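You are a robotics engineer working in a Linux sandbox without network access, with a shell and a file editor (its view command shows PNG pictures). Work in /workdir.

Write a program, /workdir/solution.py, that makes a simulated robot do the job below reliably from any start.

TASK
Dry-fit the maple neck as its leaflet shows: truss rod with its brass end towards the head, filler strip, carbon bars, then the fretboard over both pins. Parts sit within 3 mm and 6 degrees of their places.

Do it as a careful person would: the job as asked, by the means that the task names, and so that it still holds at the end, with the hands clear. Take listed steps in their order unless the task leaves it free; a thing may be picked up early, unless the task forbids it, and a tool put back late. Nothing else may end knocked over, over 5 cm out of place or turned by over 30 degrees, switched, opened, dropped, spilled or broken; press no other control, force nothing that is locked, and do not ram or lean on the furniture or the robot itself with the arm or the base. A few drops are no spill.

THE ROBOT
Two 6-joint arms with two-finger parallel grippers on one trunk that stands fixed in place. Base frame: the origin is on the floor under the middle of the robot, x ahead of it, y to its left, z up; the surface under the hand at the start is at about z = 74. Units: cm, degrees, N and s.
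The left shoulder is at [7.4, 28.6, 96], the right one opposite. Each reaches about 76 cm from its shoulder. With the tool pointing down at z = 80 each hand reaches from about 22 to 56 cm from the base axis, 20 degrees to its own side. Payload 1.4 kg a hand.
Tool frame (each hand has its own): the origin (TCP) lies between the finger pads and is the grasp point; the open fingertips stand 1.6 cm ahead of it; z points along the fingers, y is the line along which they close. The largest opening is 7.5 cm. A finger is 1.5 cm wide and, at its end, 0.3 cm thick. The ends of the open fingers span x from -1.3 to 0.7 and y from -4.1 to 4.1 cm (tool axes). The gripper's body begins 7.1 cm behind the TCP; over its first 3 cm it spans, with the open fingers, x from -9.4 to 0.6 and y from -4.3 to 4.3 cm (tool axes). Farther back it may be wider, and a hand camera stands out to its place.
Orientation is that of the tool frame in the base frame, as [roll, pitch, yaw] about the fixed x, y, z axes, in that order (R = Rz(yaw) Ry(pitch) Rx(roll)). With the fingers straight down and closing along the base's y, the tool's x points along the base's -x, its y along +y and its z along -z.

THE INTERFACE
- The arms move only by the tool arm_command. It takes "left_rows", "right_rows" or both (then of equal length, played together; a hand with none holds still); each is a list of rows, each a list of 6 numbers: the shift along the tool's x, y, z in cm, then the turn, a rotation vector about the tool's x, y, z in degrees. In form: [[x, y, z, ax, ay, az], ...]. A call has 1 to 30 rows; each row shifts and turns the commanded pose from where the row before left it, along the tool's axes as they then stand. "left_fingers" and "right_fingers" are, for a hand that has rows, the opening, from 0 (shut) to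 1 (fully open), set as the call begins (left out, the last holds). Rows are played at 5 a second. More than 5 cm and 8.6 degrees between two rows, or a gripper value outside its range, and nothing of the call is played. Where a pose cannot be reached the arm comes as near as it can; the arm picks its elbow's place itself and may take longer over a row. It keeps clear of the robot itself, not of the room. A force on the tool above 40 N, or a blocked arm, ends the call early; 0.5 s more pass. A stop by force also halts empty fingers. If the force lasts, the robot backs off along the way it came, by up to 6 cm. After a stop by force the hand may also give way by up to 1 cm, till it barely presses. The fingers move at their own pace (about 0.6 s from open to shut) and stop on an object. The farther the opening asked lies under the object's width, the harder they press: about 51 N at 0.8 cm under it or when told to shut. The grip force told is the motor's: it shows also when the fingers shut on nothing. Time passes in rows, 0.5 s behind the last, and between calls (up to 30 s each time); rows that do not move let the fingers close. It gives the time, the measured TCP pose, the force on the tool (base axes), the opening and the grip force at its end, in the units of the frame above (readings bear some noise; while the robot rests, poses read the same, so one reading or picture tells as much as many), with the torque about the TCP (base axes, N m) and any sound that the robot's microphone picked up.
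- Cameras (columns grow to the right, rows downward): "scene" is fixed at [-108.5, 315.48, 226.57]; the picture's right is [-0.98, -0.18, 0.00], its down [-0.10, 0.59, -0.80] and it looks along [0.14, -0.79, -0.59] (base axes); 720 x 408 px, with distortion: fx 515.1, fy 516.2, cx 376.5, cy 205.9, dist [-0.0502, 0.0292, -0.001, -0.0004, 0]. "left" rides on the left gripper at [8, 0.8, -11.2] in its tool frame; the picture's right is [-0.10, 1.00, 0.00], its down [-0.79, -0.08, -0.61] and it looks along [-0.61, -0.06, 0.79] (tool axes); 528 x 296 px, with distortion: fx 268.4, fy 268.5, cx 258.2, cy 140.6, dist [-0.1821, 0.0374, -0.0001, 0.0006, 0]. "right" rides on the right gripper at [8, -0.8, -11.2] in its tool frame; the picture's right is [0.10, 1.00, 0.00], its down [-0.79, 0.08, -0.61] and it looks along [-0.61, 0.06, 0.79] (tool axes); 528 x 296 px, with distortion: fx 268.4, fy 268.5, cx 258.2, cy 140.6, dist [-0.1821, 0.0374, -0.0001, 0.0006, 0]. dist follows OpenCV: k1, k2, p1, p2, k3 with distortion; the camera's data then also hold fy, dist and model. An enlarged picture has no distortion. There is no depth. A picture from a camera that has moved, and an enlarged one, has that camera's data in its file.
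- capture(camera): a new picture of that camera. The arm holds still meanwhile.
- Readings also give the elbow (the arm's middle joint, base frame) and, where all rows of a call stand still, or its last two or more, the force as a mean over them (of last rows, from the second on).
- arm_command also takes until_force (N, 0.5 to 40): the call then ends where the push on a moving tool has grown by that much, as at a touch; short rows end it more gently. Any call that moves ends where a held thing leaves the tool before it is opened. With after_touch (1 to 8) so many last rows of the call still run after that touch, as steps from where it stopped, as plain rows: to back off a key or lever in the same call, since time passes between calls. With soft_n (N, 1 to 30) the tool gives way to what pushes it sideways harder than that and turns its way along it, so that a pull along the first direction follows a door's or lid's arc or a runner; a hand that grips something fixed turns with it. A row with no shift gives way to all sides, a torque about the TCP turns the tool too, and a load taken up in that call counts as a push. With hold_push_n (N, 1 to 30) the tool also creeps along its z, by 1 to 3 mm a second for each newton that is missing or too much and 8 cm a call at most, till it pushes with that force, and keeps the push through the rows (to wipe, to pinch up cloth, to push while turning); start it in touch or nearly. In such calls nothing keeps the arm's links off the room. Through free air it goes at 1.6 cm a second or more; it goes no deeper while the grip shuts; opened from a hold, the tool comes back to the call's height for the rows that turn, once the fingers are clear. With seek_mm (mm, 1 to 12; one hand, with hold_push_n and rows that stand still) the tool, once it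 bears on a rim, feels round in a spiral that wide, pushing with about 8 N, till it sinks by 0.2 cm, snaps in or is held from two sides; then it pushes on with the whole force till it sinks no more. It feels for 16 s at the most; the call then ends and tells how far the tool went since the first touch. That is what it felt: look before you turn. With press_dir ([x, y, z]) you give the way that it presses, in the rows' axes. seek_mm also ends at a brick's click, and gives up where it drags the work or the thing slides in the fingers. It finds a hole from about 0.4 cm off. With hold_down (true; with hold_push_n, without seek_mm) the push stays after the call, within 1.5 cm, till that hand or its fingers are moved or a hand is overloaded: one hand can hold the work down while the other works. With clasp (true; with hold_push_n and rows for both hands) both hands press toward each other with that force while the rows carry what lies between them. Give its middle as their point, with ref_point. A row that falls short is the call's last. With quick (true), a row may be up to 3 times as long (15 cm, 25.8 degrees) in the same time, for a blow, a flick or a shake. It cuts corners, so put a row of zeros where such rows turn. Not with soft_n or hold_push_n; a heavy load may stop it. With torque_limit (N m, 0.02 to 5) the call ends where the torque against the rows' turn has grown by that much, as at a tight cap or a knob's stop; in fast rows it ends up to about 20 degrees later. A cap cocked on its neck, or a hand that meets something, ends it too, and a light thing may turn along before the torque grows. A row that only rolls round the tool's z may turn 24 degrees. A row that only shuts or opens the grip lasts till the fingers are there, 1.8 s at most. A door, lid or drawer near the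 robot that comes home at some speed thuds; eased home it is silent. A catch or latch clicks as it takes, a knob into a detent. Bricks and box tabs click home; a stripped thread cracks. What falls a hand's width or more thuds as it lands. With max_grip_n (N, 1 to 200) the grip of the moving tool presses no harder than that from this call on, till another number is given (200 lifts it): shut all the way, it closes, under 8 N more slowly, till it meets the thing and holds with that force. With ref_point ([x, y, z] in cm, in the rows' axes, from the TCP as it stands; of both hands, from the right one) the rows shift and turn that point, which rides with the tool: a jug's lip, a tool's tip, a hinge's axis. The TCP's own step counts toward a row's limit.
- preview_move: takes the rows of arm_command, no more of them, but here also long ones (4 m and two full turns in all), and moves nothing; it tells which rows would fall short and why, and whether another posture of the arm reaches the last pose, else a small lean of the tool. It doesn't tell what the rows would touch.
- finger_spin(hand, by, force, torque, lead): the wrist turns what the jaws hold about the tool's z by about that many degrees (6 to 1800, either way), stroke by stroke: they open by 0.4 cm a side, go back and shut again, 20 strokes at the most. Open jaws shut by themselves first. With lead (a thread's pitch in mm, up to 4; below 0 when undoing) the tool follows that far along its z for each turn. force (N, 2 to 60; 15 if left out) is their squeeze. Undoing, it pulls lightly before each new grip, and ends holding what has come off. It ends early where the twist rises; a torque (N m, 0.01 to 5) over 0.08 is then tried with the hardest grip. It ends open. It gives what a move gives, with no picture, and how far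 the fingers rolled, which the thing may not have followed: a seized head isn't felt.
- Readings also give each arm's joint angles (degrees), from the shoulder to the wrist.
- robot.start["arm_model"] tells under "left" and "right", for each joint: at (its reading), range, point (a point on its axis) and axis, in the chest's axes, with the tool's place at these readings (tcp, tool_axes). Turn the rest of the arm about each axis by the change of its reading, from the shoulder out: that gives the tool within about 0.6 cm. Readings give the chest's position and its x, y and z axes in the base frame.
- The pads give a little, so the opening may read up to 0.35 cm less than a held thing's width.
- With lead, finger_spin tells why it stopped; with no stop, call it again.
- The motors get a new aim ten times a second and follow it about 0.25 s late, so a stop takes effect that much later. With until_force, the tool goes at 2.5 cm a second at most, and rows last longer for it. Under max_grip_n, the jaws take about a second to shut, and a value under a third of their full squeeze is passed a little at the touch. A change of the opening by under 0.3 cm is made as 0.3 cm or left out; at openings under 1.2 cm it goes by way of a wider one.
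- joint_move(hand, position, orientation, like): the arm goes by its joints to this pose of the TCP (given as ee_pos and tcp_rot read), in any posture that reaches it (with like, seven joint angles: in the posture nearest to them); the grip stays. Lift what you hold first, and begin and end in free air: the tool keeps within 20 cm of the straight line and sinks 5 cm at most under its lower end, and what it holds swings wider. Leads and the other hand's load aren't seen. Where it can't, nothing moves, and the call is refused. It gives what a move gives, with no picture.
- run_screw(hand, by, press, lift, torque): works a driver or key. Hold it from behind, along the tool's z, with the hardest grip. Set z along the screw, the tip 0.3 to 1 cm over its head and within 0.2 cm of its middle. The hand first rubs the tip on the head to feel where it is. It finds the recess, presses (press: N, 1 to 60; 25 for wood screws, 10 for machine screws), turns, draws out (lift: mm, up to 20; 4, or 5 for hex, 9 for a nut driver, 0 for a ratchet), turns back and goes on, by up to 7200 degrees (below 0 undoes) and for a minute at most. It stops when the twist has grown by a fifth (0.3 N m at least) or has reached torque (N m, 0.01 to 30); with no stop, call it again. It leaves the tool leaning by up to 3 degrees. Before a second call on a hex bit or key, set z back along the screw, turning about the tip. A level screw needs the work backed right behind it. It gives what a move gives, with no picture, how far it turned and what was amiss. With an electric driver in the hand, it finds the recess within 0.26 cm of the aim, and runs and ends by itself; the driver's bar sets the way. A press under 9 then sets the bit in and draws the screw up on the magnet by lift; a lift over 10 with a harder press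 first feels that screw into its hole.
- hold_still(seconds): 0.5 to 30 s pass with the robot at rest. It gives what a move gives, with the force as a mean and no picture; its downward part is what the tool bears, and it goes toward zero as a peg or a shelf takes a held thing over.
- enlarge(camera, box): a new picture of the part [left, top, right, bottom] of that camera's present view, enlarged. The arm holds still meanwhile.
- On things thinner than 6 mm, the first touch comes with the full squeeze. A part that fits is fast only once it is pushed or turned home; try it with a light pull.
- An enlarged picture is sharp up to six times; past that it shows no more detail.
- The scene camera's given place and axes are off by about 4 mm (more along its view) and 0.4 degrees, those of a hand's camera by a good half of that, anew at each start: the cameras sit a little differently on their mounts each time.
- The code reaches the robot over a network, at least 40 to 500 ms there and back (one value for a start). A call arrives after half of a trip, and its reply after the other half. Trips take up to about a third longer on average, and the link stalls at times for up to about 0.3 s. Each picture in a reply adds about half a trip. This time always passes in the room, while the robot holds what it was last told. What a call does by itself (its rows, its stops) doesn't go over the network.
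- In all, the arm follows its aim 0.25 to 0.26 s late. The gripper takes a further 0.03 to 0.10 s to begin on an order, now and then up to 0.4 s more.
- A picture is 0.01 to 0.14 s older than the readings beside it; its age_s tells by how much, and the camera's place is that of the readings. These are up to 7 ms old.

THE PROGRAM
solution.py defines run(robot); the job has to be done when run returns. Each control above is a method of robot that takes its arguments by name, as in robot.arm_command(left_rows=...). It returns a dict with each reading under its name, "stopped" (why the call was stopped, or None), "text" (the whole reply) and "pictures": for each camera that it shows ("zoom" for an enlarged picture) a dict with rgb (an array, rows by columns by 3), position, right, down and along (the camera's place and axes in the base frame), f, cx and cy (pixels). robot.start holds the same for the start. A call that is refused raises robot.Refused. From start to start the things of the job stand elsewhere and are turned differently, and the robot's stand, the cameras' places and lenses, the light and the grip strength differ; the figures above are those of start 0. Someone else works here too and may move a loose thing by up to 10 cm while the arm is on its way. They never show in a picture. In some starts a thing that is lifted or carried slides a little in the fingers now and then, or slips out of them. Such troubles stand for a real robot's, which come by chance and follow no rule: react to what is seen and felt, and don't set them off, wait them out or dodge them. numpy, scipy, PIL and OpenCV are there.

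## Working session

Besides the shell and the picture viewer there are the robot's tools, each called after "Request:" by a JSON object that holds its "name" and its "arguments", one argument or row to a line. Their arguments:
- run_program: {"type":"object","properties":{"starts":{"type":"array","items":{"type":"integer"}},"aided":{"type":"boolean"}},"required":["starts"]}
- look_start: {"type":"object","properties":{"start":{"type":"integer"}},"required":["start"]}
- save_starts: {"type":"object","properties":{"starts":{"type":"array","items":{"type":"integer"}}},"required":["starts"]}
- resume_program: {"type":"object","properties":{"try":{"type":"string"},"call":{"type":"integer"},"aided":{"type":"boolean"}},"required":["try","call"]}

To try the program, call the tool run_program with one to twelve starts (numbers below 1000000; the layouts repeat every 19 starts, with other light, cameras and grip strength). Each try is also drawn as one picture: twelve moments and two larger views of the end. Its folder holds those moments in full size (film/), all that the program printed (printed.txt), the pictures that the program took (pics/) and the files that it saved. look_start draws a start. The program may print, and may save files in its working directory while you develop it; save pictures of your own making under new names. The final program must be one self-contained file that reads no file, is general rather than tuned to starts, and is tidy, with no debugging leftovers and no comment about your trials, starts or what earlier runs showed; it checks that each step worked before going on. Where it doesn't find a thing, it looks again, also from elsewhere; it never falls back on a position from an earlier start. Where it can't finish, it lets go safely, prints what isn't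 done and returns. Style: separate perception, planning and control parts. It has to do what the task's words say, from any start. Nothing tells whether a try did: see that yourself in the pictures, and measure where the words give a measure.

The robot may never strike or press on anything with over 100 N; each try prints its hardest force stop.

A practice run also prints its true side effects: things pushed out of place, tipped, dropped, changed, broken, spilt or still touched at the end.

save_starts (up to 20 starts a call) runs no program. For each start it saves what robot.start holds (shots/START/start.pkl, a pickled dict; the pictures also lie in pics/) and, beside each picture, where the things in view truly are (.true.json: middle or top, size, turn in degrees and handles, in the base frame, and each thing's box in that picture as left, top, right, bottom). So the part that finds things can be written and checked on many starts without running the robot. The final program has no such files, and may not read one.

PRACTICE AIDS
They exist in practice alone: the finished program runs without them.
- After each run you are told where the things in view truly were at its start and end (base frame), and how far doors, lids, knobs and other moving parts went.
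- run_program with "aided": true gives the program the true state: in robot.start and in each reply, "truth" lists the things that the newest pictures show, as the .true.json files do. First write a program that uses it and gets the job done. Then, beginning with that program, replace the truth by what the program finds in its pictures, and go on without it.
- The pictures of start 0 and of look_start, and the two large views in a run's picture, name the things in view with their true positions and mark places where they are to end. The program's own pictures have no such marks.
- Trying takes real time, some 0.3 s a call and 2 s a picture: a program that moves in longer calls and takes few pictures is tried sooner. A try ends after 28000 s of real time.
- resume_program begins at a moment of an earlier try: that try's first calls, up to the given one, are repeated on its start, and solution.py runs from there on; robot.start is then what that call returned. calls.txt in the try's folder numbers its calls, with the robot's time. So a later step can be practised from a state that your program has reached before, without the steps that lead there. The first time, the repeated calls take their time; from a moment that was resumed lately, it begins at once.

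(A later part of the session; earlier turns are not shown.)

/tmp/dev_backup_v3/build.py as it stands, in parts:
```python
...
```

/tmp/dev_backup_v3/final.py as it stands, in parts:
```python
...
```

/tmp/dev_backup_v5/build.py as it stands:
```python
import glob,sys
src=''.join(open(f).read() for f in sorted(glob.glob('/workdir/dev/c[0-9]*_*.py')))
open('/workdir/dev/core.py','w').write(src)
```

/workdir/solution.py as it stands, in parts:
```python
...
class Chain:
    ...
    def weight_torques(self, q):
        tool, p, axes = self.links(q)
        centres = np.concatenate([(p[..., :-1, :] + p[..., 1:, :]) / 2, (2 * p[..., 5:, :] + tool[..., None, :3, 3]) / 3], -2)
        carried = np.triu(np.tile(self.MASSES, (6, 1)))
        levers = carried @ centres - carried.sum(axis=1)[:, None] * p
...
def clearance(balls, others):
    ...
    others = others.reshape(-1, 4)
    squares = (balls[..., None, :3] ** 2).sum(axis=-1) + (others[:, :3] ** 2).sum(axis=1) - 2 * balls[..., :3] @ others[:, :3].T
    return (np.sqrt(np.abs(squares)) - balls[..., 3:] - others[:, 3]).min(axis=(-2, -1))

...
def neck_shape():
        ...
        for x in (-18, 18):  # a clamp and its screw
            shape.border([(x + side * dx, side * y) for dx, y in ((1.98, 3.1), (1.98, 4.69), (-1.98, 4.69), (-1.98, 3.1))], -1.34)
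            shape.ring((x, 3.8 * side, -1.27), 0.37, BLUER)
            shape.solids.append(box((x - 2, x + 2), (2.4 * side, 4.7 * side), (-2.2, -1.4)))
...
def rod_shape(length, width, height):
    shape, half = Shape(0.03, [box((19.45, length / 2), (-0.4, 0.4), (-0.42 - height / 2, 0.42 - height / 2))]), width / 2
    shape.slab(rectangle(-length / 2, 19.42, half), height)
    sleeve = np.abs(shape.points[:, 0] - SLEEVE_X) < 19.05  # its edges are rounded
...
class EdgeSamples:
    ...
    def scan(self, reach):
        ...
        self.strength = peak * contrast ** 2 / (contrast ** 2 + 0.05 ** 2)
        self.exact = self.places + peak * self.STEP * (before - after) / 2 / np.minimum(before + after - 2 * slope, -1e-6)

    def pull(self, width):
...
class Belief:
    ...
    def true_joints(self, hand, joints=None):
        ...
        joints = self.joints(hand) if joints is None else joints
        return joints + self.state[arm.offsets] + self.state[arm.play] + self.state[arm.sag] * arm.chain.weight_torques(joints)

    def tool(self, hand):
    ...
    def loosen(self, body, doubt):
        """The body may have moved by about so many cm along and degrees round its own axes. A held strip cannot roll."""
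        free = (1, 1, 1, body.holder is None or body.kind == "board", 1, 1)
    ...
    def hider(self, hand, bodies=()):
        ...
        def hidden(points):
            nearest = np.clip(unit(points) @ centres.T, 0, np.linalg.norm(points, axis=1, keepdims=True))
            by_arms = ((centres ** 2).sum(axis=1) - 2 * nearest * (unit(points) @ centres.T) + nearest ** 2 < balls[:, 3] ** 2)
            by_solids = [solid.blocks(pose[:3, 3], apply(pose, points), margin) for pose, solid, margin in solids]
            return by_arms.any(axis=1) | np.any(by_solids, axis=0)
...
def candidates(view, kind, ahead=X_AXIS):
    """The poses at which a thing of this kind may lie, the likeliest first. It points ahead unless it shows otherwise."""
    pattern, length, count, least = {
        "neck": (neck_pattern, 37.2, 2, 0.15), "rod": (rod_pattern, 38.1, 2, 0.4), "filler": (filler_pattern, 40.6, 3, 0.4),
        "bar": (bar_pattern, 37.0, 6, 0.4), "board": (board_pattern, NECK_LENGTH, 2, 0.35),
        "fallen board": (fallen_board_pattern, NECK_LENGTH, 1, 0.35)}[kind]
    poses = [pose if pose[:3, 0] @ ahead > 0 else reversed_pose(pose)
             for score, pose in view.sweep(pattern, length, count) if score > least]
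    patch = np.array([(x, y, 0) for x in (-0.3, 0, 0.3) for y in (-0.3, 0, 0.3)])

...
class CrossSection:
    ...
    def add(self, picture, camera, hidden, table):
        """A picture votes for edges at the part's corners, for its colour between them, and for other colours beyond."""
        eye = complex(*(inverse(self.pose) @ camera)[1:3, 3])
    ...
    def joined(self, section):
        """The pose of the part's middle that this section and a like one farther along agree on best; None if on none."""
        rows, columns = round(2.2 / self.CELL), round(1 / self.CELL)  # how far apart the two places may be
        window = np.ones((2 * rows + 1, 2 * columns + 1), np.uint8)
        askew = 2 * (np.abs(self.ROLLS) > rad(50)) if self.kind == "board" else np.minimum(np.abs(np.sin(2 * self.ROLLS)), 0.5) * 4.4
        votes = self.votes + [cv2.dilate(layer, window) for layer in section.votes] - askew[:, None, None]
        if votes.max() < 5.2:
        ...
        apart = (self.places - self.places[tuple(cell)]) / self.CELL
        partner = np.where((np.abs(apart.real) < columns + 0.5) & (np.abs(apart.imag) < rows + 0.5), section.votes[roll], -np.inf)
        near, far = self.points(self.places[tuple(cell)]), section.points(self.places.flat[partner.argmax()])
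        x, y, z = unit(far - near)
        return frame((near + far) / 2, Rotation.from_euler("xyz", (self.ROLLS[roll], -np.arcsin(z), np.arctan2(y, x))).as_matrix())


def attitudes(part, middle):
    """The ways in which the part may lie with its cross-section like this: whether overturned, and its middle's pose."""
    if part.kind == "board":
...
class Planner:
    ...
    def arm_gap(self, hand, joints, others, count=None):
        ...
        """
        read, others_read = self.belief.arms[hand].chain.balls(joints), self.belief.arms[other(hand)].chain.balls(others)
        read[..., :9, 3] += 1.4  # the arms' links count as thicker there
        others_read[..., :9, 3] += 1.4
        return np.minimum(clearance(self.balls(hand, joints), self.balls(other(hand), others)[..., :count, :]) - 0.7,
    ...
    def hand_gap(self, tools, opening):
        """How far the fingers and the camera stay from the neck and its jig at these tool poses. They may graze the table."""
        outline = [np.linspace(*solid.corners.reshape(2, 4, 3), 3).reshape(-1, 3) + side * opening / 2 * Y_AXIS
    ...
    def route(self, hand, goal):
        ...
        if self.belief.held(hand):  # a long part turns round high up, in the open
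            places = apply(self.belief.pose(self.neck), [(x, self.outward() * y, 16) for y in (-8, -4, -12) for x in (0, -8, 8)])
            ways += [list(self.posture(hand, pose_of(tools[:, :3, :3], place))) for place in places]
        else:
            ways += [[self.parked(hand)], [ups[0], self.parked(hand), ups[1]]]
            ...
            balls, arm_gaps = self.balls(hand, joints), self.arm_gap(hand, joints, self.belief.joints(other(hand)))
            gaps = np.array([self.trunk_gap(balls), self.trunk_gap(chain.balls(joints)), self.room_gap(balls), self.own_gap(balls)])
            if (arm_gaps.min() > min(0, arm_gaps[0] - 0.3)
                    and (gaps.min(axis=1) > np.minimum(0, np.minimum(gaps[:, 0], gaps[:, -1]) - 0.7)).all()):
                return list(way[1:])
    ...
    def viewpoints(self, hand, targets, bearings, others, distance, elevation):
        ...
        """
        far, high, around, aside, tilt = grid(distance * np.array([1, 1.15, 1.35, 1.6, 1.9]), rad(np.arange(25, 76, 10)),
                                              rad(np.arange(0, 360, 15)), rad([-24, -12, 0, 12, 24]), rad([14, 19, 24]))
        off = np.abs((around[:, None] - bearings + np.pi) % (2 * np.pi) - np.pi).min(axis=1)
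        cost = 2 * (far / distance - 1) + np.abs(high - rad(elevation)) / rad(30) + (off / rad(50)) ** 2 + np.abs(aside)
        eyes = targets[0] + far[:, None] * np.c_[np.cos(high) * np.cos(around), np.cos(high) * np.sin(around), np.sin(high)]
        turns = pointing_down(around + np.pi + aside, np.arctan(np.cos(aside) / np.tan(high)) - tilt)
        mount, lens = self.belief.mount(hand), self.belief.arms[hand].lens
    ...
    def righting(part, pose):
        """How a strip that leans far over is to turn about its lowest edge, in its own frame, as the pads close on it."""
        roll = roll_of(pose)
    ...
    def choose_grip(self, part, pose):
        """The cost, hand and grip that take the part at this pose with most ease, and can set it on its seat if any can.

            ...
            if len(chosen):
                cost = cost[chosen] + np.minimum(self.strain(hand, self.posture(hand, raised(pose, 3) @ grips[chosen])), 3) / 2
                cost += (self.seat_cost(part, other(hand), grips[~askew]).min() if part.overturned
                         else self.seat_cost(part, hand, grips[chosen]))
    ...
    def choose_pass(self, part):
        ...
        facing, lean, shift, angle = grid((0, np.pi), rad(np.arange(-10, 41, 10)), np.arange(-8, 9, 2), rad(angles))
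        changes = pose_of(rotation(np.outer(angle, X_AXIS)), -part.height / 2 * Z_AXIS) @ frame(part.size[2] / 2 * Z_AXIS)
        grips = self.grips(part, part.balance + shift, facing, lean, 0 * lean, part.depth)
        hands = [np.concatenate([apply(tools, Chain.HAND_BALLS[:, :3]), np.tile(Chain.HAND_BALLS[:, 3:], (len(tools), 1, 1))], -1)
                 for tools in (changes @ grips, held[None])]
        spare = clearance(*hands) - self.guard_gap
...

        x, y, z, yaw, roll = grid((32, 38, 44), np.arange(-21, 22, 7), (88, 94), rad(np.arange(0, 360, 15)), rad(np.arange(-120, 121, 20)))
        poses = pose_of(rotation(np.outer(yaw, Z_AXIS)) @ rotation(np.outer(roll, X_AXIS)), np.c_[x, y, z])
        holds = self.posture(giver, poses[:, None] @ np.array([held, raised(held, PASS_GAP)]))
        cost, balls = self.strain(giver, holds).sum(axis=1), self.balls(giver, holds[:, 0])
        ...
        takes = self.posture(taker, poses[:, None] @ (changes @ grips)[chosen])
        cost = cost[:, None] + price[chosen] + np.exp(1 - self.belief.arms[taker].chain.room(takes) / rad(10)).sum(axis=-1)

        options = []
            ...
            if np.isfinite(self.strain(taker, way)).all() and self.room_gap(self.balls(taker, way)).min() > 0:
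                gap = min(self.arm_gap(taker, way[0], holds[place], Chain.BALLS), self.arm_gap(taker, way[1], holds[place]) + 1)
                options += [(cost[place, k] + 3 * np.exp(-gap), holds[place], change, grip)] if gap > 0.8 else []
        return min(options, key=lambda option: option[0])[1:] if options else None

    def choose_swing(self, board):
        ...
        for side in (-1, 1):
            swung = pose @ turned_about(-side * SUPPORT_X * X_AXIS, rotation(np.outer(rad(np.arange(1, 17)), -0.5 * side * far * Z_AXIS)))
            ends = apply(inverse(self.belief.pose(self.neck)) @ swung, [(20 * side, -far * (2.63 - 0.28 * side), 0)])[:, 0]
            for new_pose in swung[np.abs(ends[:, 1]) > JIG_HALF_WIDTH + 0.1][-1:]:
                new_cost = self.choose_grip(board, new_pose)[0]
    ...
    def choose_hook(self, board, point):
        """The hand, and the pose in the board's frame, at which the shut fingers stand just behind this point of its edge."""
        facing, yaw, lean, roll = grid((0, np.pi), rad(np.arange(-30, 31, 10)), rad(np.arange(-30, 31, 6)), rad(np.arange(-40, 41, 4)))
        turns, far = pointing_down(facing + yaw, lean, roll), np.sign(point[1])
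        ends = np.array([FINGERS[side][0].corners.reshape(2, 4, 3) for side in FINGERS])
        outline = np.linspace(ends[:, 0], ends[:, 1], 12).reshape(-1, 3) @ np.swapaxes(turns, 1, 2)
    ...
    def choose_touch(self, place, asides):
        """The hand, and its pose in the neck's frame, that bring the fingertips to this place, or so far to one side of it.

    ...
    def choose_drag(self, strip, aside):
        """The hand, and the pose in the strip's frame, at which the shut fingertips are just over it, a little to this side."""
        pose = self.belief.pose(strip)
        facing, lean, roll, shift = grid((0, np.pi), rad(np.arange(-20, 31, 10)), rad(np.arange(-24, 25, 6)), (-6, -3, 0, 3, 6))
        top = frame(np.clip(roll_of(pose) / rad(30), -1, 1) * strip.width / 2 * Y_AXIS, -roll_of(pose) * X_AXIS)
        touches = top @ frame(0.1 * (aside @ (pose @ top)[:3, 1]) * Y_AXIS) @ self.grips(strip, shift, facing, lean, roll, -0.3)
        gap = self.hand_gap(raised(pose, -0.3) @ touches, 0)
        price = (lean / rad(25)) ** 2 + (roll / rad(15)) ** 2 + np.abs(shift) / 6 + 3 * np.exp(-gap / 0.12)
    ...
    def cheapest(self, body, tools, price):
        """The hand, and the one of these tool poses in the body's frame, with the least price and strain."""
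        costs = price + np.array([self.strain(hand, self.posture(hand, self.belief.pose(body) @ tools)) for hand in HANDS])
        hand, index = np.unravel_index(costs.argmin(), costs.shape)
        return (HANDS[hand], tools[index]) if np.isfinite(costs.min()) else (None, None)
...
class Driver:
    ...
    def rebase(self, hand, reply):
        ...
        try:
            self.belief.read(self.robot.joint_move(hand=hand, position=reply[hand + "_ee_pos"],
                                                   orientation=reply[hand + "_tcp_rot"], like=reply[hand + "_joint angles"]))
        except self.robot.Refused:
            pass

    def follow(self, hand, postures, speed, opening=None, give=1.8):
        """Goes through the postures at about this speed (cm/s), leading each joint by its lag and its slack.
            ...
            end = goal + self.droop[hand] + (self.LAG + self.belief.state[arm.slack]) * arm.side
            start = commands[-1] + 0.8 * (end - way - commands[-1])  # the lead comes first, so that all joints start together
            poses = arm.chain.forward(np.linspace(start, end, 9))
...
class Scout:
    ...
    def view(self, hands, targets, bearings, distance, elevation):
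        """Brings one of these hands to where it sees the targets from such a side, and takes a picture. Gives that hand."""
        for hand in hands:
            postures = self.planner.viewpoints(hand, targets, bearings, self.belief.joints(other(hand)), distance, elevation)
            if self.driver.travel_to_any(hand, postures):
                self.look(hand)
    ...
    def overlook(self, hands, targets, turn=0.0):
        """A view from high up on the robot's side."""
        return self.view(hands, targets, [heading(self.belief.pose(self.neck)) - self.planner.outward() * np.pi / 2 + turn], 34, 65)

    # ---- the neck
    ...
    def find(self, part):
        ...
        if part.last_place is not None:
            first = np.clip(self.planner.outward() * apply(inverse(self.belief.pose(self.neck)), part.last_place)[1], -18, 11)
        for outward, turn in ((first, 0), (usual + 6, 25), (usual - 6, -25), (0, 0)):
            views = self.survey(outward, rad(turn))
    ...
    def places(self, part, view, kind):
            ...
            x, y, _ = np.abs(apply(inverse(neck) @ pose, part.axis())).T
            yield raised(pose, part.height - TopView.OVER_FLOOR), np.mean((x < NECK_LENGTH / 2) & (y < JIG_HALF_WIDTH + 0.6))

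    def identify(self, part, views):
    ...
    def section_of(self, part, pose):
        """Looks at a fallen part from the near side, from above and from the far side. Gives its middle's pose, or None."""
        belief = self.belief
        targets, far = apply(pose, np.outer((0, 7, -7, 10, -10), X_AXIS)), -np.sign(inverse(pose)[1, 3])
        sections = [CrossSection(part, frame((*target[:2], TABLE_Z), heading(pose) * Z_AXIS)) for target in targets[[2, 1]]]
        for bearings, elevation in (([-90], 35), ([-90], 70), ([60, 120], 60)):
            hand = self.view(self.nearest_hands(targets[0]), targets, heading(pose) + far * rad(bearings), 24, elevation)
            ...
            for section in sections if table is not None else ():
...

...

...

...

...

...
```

```bash
cd /workdir/dev; cat > /tmp/wrap.py <<'E'
import glob
P=[
("""        centres = np.concatenate([(p[..., :-1, :] + p[..., 1:, :]) / 2, (2 * p[..., 5:, :] + tool[..., None, :3, 3]) / 3], -2)
""","""        gripper = (2 * p[..., 5:, :] + tool[..., None, :3, 3]) / 3
        centres = np.concatenate([(p[..., :-1, :] + p[..., 1:, :]) / 2, gripper], axis=-2)
"""),
("""    squares = (balls[..., None, :3] ** 2).sum(axis=-1) + (others[:, :3] ** 2).sum(axis=1) - 2 * balls[..., :3] @ others[:, :3].T
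""","""    squares = ((balls[..., None, :3] ** 2).sum(axis=-1) + (others[:, :3] ** 2).sum(axis=1)
               - 2 * balls[..., :3] @ others[:, :3].T)
"""),
("""            shape.border([(x + side * dx, side * y) for dx, y in ((1.98, 3.1), (1.98, 4.69), (-1.98, 4.69), (-1.98, 3.1))], -1.34)
""","""            corners = ((1.98, 3.1), (1.98, 4.69), (-1.98, 4.69), (-1.98, 3.1))
            shape.border([(x + side * dx, side * y) for dx, y in corners], -1.34)
"""),
("""    shape, half = Shape(0.03, [box((19.45, length / 2), (-0.4, 0.4), (-0.42 - height / 2, 0.42 - height / 2))]), width / 2
""","""    nut = box((19.45, length / 2), (-0.4, 0.4), (-0.42 - height / 2, 0.42 - height / 2))
    shape, half = Shape(0.03, [nut]), width / 2
"""),
("""        self.exact = self.places + peak * self.STEP * (before - after) / 2 / np.minimum(before + after - 2 * slope, -1e-6)
""","""        curvature = np.minimum(before + after - 2 * slope, -1e-6)
        self.exact = self.places + peak * self.STEP * (before - after) / 2 / curvature
"""),
("""        return joints + self.state[arm.offsets] + self.state[arm.play] + self.state[arm.sag] * arm.chain.weight_torques(joints)
""","""        sag = self.state[arm.sag] * arm.chain.weight_torques(joints)
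        return joints + self.state[arm.offsets] + self.state[arm.play] + sag
"""),
("The body may have moved by about so many cm along and degrees round its own axes. A held strip cannot roll.","The body may have moved by about so many cm along and degrees round its axes. A held strip cannot roll."),
("""            nearest = np.clip(unit(points) @ centres.T, 0, np.linalg.norm(points, axis=1, keepdims=True))
            by_arms = ((centres ** 2).sum(axis=1) - 2 * nearest * (unit(points) @ centres.T) + nearest ** 2 < balls[:, 3] ** 2)
""","""            along = unit(points) @ centres.T
            nearest = np.clip(along, 0, np.linalg.norm(points, axis=1, keepdims=True))
            by_arms = (centres ** 2).sum(axis=1) - 2 * nearest * along + nearest ** 2 < balls[:, 3] ** 2
"""),
("The poses at which a thing of this kind may lie, the likeliest first. It points ahead unless it shows otherwise.","The poses at which a thing of this kind may lie, the likeliest first. In doubt it points ahead."),
("""        "neck": (neck_pattern, 37.2, 2, 0.15), "rod": (rod_pattern, 38.1, 2, 0.4), "filler": (filler_pattern, 40.6, 3, 0.4),
        "bar": (bar_pattern, 37.0, 6, 0.4), "board": (board_pattern, NECK_LENGTH, 2, 0.35),
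""","""        "neck": (neck_pattern, 37.2, 2, 0.15),
        "rod": (rod_pattern, 38.1, 2, 0.4),
        "filler": (filler_pattern, 40.6, 3, 0.4),
        "bar": (bar_pattern, 37.0, 6, 0.4),
        "board": (board_pattern, NECK_LENGTH, 2, 0.35),
"""),
("for its colour between them, and for other colours beyond.","for its colour between them, and for others beyond."),
("The pose of the part's middle that this section and a like one farther along agree on best; None if on none.","The pose of the part's middle that this section and one farther along agree on best; None if on none."),
("""        askew = 2 * (np.abs(self.ROLLS) > rad(50)) if self.kind == "board" else np.minimum(np.abs(np.sin(2 * self.ROLLS)), 0.5) * 4.4
""","""        askew = (2 * (np.abs(self.ROLLS) > rad(50)) if self.kind == "board"
                 else np.minimum(np.abs(np.sin(2 * self.ROLLS)), 0.5) * 4.4)
"""),
("""        partner = np.where((np.abs(apart.real) < columns + 0.5) & (np.abs(apart.imag) < rows + 0.5), section.votes[roll], -np.inf)
""","""        in_window = (np.abs(apart.real) < columns + 0.5) & (np.abs(apart.imag) < rows + 0.5)
        partner = np.where(in_window, section.votes[roll], -np.inf)
"""),
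("""        return frame((near + far) / 2, Rotation.from_euler("xyz", (self.ROLLS[roll], -np.arcsin(z), np.arctan2(y, x))).as_matrix())
""","""        turn = Rotation.from_euler("xyz", (self.ROLLS[roll], -np.arcsin(z), np.arctan2(y, x)))
        return frame((near + far) / 2, turn.as_matrix())
"""),
("The ways in which the part may lie with its cross-section like this: whether overturned, and its middle's pose.","The ways in which a part with this cross-section may lie: whether overturned, and its middle's pose."),
("""        read, others_read = self.belief.arms[hand].chain.balls(joints), self.belief.arms[other(hand)].chain.balls(others)
""","""        read = self.belief.arms[hand].chain.balls(joints)
        others_read = self.belief.arms[other(hand)].chain.balls(others)
"""),
("How far the fingers and the camera stay from the neck and its jig at these tool poses. They may graze the table.","How far fingers and camera stay from the neck and its jig at these tool poses. They may graze the table."),
("""            places = apply(self.belief.pose(self.neck), [(x, self.outward() * y, 16) for y in (-8, -4, -12) for x in (0, -8, 8)])
""","""            places = apply(self.belief.pose(self.neck),
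                           [(x, self.outward() * y, 16) for y in (-8, -4, -12) for x in (0, -8, 8)])
"""),
("""            gaps = np.array([self.trunk_gap(balls), self.trunk_gap(chain.balls(joints)), self.room_gap(balls), self.own_gap(balls)])
""","""            gaps = np.array([self.trunk_gap(balls), self.trunk_gap(chain.balls(joints)),
                             self.room_gap(balls), self.own_gap(balls)])
"""),
("""        far, high, around, aside, tilt = grid(distance * np.array([1, 1.15, 1.35, 1.6, 1.9]), rad(np.arange(25, 76, 10)),
                                              rad(np.arange(0, 360, 15)), rad([-24, -12, 0, 12, 24]), rad([14, 19, 24]))
""","""        far, high, around, aside, tilt = grid(
            distance * np.array([1, 1.15, 1.35, 1.6, 1.9]), rad(np.arange(25, 76, 10)), rad(np.arange(0, 360, 15)),
            rad([-24, -12, 0, 12, 24]), rad([14, 19, 24]))
"""),
("""        eyes = targets[0] + far[:, None] * np.c_[np.cos(high) * np.cos(around), np.cos(high) * np.sin(around), np.sin(high)]
""","""        directions = np.c_[np.cos(high) * np.cos(around), np.cos(high) * np.sin(around), np.sin(high)]
        eyes = targets[0] + far[:, None] * directions
"""),
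("How a strip that leans far over is to turn about its lowest edge, in its own frame, as the pads close on it.","How a strip that leans far over turns about its lowest edge, in its own frame, as the pads close on it."),
("The cost, hand and grip that take the part at this pose with most ease, and can set it on its seat if any can.","The cost, hand and grip that take the part at this pose with most ease, and can seat it if any can."),
("""                cost = cost[chosen] + np.minimum(self.strain(hand, self.posture(hand, raised(pose, 3) @ grips[chosen])), 3) / 2
""","""                lifted = self.posture(hand, raised(pose, 3) @ grips[chosen])
                cost = cost[chosen] + np.minimum(self.strain(hand, lifted), 3) / 2
"""),
("""        changes = pose_of(rotation(np.outer(angle, X_AXIS)), -part.height / 2 * Z_AXIS) @ frame(part.size[2] / 2 * Z_AXIS)
""","""        middles = pose_of(rotation(np.outer(angle, X_AXIS)), -part.height / 2 * Z_AXIS)
        changes = middles @ frame(part.size[2] / 2 * Z_AXIS)
"""),
("""        hands = [np.concatenate([apply(tools, Chain.HAND_BALLS[:, :3]), np.tile(Chain.HAND_BALLS[:, 3:], (len(tools), 1, 1))], -1)
""","""        centres, radii = Chain.HAND_BALLS[:, :3], Chain.HAND_BALLS[:, 3:]
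        hands = [np.concatenate([apply(tools, centres), np.tile(radii, (len(tools), 1, 1))], axis=-1)
"""),
("""        x, y, z, yaw, roll = grid((32, 38, 44), np.arange(-21, 22, 7), (88, 94), rad(np.arange(0, 360, 15)), rad(np.arange(-120, 121, 20)))
""","""        x, y, z, yaw, roll = grid((32, 38, 44), np.arange(-21, 22, 7), (88, 94),
                                  rad(np.arange(0, 360, 15)), rad(np.arange(-120, 121, 20)))
"""),
("""        cost = cost[:, None] + price[chosen] + np.exp(1 - self.belief.arms[taker].chain.room(takes) / rad(10)).sum(axis=-1)
""","""        room = self.belief.arms[taker].chain.room(takes)
        cost = cost[:, None] + price[chosen] + np.exp(1 - room / rad(10)).sum(axis=-1)
"""),
("""                gap = min(self.arm_gap(taker, way[0], holds[place], Chain.BALLS), self.arm_gap(taker, way[1], holds[place]) + 1)
""","""                gap = min(self.arm_gap(taker, way[0], holds[place], Chain.BALLS),
                          self.arm_gap(taker, way[1], holds[place]) + 1)
"""),
("""            swung = pose @ turned_about(-side * SUPPORT_X * X_AXIS, rotation(np.outer(rad(np.arange(1, 17)), -0.5 * side * far * Z_AXIS)))
            ends = apply(inverse(self.belief.pose(self.neck)) @ swung, [(20 * side, -far * (2.63 - 0.28 * side), 0)])[:, 0]
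""","""            turns = rotation(np.outer(rad(np.arange(1, 17)), -0.5 * side * far * Z_AXIS))
            swung = pose @ turned_about(-side * SUPPORT_X * X_AXIS, turns)
            near_edge = (20 * side, -far * (2.63 - 0.28 * side), 0)
            ends = apply(inverse(self.belief.pose(self.neck)) @ swung, [near_edge])[:, 0]
"""),
("The hand, and the pose in the board's frame, at which the shut fingers stand just behind this point of its edge.","The hand, and its pose in the board's frame, that put the shut fingers just behind this point of the edge."),
("""        facing, yaw, lean, roll = grid((0, np.pi), rad(np.arange(-30, 31, 10)), rad(np.arange(-30, 31, 6)), rad(np.arange(-40, 41, 4)))
""","""        facing, yaw, lean, roll = grid((0, np.pi), rad(np.arange(-30, 31, 10)), rad(np.arange(-30, 31, 6)),
                                       rad(np.arange(-40, 41, 4)))
"""),
("that bring the fingertips to this place, or so far to one side of it.","that bring the fingertips to this place, or so far beside it."),
("The hand, and the pose in the strip's frame, at which the shut fingertips are just over it, a little to this side.","The hand, and its pose in the strip's frame, that put the shut fingertips over it, a little to this side."),
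("""        facing, lean, roll, shift = grid((0, np.pi), rad(np.arange(-20, 31, 10)), rad(np.arange(-24, 25, 6)), (-6, -3, 0, 3, 6))
""","""        facing, lean, roll, shift = grid((0, np.pi), rad(np.arange(-20, 31, 10)), rad(np.arange(-24, 25, 6)),
                                         (-6, -3, 0, 3, 6))
"""),
("""        touches = top @ frame(0.1 * (aside @ (pose @ top)[:3, 1]) * Y_AXIS) @ self.grips(strip, shift, facing, lean, roll, -0.3)
""","""        beside = top @ frame(0.1 * (aside @ (pose @ top)[:3, 1]) * Y_AXIS)
        touches = beside @ self.grips(strip, shift, facing, lean, roll, -0.3)
"""),
("""        costs = price + np.array([self.strain(hand, self.posture(hand, self.belief.pose(body) @ tools)) for hand in HANDS])
""","""        poses = self.belief.pose(body) @ tools
        costs = price + np.array([self.strain(hand, self.posture(hand, poses)) for hand in HANDS])
"""),
("""        try:
            self.belief.read(self.robot.joint_move(hand=hand, position=reply[hand + "_ee_pos"],
                                                   orientation=reply[hand + "_tcp_rot"], like=reply[hand + "_joint angles"]))
        except self.robot.Refused:
            pass
""","""        with contextlib.suppress(self.robot.Refused):
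            self.belief.read(self.robot.joint_move(
                hand=hand, position=reply[hand + "_ee_pos"], orientation=reply[hand + "_tcp_rot"],
                like=reply[hand + "_joint angles"]))
"""),
("# the lead comes first, so that all joints start together","# the lead comes first: all joints start together"),
("Brings one of these hands to where it sees the targets from such a side, and takes a picture. Gives that hand.","Brings one of these hands to where it sees the targets from such a side, takes a picture, and gives it."),
("""            postures = self.planner.viewpoints(hand, targets, bearings, self.belief.joints(other(hand)), distance, elevation)
""","""            others = self.belief.joints(other(hand))
            postures = self.planner.viewpoints(hand, targets, bearings, others, distance, elevation)
"""),
("""        return self.view(hands, targets, [heading(self.belief.pose(self.neck)) - self.planner.outward() * np.pi / 2 + turn], 34, 65)
""","""        bearing = heading(self.belief.pose(self.neck)) - self.planner.outward() * np.pi / 2 + turn
        return self.view(hands, targets, [bearing], 34, 65)
"""),
("""            first = np.clip(self.planner.outward() * apply(inverse(self.belief.pose(self.neck)), part.last_place)[1], -18, 11)
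""","""            _, y, _ = apply(inverse(self.belief.pose(self.neck)), part.last_place)
            first = np.clip(self.planner.outward() * y, -18, 11)
"""),
("""            yield raised(pose, part.height - TopView.OVER_FLOOR), np.mean((x < NECK_LENGTH / 2) & (y < JIG_HALF_WIDTH + 0.6))
""","""            share = np.mean((x < NECK_LENGTH / 2) & (y < JIG_HALF_WIDTH + 0.6))
            yield raised(pose, part.height - TopView.OVER_FLOOR), share
"""),
("Looks at a fallen part from the near side, from above and from the far side. Gives its middle's pose, or None.","Looks at a fallen part from both sides and from above. Gives its middle's pose, or None."),
("""        sections = [CrossSection(part, frame((*target[:2], TABLE_Z), heading(pose) * Z_AXIS)) for target in targets[[2, 1]]]
""","""        sections = [CrossSection(part, frame((x, y, TABLE_Z), heading(pose) * Z_AXIS)) for x, y, _ in targets[[2, 1]]]
"""),
("""            hand = self.view(self.nearest_hands(targets[0]), targets, heading(pose) + far * rad(bearings), 24, elevation)
""","""            bearings = heading(pose) + far * rad(sides)
            hand = self.view(self.nearest_hands(targets[0]), targets, bearings, 24, elevation)
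"""),
("for bearings, elevation in (([-90], 35),","for sides, elevation in (([-90], 35),"),
("""                picture = self.driver.enlarge(hand, section.points(section.places[50::50, [0, -1]].ravel(), [[-2], [2]]).reshape(-1, 3))
""","""                outline = section.points(section.places[50::50, [0, -1]].ravel(), [[-2], [2]])
                picture = self.driver.enlarge(hand, outline.reshape(-1, 3))
"""),
("""            hand = self.view(self.nearest_hands(targets[0]), targets, heading(middle) + (end < 0) * np.pi + rad([60, -60]), 23, 55)
""","""            bearings = heading(middle) + (end < 0) * np.pi + rad([60, -60])
            hand = self.view(self.nearest_hands(targets[0]), targets, bearings, 23, 55)
"""),
("""            belief.put(part, middle @ frame(part.height / 2 * Z_AXIS), (1, 0.1 + 0.03 * part.width, 0.1 + 0.05 * part.width, 4, 0.8, 0.6))
""","""            doubt = (1, 0.1 + 0.03 * part.width, 0.1 + 0.05 * part.width, 4, 0.8, 0.6)
            belief.put(part, middle @ frame(part.height / 2 * Z_AXIS), doubt)
"""),
("""            scores.append(sum(samples.evidence for samples in filter(None, [belief.match(hand, part) for _ in belief.recall(hand, shots)])))
""","""            matches = [belief.match(hand, part) for _ in belief.recall(hand, shots)]
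            scores.append(sum(samples.evidence for samples in filter(None, matches)))
"""),
("Whether the hand's last picture shows brass beyond the steel at this end of the rod; None if wood is in the way.","Whether the hand's last picture shows brass at this end of the rod; None if wood is in the way."),
("""        colours, seen = self.neck_colours(hand, np.arange(-17, 17.1, 0.5), strip.seat[1] + np.array([aside, -0.69, 0.69]), 0)
""","""        ys = strip.seat[1] + np.array([aside, -0.69, 0.69])
        colours, seen = self.neck_colours(hand, np.arange(-17, 17.1, 0.5), ys, 0)
"""),
("A strip that stands out hides one rim of its channel. The rod lies so deep that the far wall shows over it.","A strip that stands out hides a rim of its channel. The rod lies so deep that the far wall shows over it."),
("How far the filler has slid toward the head, by where its red stops at this end; NaN if that does not show.","How far the filler has slid toward the head, by where its red stops at this end; NaN if that is hidden."),
("""        colours, seen = self.neck_colours(hand, filler.seat[0] + end * filler.length / 2 + slides, (-0.15, 0, 0.15), filler.seat[2])
""","""        xs = filler.seat[0] + end * filler.length / 2 + slides
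        colours, seen = self.neck_colours(hand, xs, (-0.15, 0, 0.15), filler.seat[2])
"""),
("""        goal = self.come_down((self.strip.length / 2 + slide + 1.3, 0, -0.36), (-aside, aside), FULL_GAP, (0.3, 0.14, 0.1))
""","""        place = (self.strip.length / 2 + slide + 1.3, 0, -0.36)
        goal = self.come_down(place, (-aside, aside), FULL_GAP, (0.3, 0.14, 0.1))
"""),
("""        goal = self.come_down((end * (self.strip.length / 2 - 4.5), 0, 0), [0], opening, (0.5, 0.25, 0.1))
        self.driver.fingers(self.hand, 0)
        say('pinched', self.belief.arms[self.hand].gap, self.miss(goal))
        self.push(-1.5 * end * X_AXIS)
        say('drawn', self.belief.arms[self.hand].gap, self.miss(goal))
""","""        self.come_down((end * (self.strip.length / 2 - 4.5), 0, 0), [0], opening, (0.5, 0.25, 0.1))
        self.driver.fingers(self.hand, 0)
        say('pinched', self.belief.arms[self.hand].gap)
        self.push(-1.5 * end * X_AXIS)
        say('drawn', self.belief.arms[self.hand].gap)
"""),
("""        middle = ends.mean(axis=0) if part.kind == "board" else apply(inverse(self.belief.local(part)), TIP_Z * Z_AXIS) * X_AXIS
""","""        middle = (ends.mean(axis=0) if part.kind == "board"
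                  else apply(inverse(self.belief.local(part)), TIP_Z * Z_AXIS) * X_AXIS)
"""),
("For the underside's leading end, middle and other end: the offset from its place, and the height over the neck.","For the underside's leading end, middle and other end: the offset from its place, and its height."),
("Whether the strip lies in its channel, which of its ends stand out, and how far it has slid toward the head.","Whether the strip lies in its channel, which ends stand out, and how far it has slid toward the head."),
("Lowers the leading end on its pin, short of the hole. Pressed down it slides on, and swaying it finds the hole.","Lowers the leading end on its pin, short of the hole. Pressed down it slides on; swaying, it drops in."),
("""            self.steer(self.off((0, 0, -0.1, 0, -0.15)) * (0, 0, 1, 1, 1), self.SINKING, np.outer(self.ZIGZAG, (0, 0, 0, width, 0)))
""","""            sways = np.outer(self.ZIGZAG, (0, 0, 0, width, 0))
            self.steer(self.off((0, 0, -0.1, 0, -0.15)) * (0, 0, 1, 1, 1), self.SINKING, sways)
"""),
("""            Body("fretboard", "board", [board_shape(True), board_shape(False)], (NECK_LENGTH, 5.25, 0.6), (0, 0, 0.6), 0.52, -0.95)]
""","""            Body("fretboard", "board", board_shapes, (NECK_LENGTH, 5.25, 0.6), (0, 0, 0.6), 0.52, -0.95)]
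"""),
("""        bar_shapes = [strip_shape(*bar), strip_shape(*bar[[0, 2, 1]])]
""","""        bar_shapes = [strip_shape(*bar), strip_shape(*bar[[0, 2, 1]])]
        board_shapes = [board_shape(True), board_shape(False)]
"""),
("Drags a strip away from the jig. One that has met another strip is dragged every other time, to either side in turn.","Drags a strip away from the jig. One that has met another goes to either side in turn, every other time."),
("takes a picture, and gives it.","and takes a picture. Tells which."),
]
F={f:open(f).read() for f in sorted(glob.glob('/workdir/dev/c[0-9]*_*.py'))}
for a,b in P:
    hit=[f for f in F if a in F[f]]
    assert len(hit)==1 and F[hit[0]].count(a)==1,(a,hit)
    F[hit[0]]=F[hit[0]].replace(a,b)
for f,s in F.items(): open(f,'w').write(s)
E
python3 /tmp/wrap.py; cd ..; python3 dev/build.py; python3 dev/final.py; awk 'length>120 {print NR": "length": "$0}' solution.py
cat > dev/same.py <<'E'
"""Replays a recording through the self-contained solution.py and compares its calls with the recorded ones."""
import sys,pickle,importlib.util,numpy as np,cv2
spec=importlib.util.spec_from_file_location('sol','/workdir/solution.py'); S=importlib.util.module_from_spec(spec); spec.loader.exec_module(S)
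st,log=pickle.load(open(f'/workdir/runs/{sys.argv[1]}/rec.pkl','rb'))
class R:
    start=st; Refused=KeyboardInterrupt; i=0; worst=0
    def __getattr__(s,n):
        def f(**k):
            m,kk,e=log[s.i]; s.i+=1
            assert m==n and set(k)==set(kk),(s.i,m,n)
            for key in k:
                if not isinstance(k[key],str): s.worst=max(s.worst,np.abs(np.array(k[key],float)-np.array(kk[key],float)).max())
            for p in e.get('pictures',{}).values(): p['rgb']=cv2.imdecode(p['rgb'],1)
            return e
        return f
r=R(); S.run(r); print(sys.argv[1],r.i,len(log),'worst',r.worst)
E
for s in 063_start15 063_start5 063_start4 063_start12; do OMP_NUM_THREADS=1 python3 dev/same.py $s & done; wait
```

```text
2638 lines; longest 120
063_start12 367 367 worst 0
063_start4 375 375 worst 0
063_start5 446 446 worst 0
063_start15 633 633 worst 0
```

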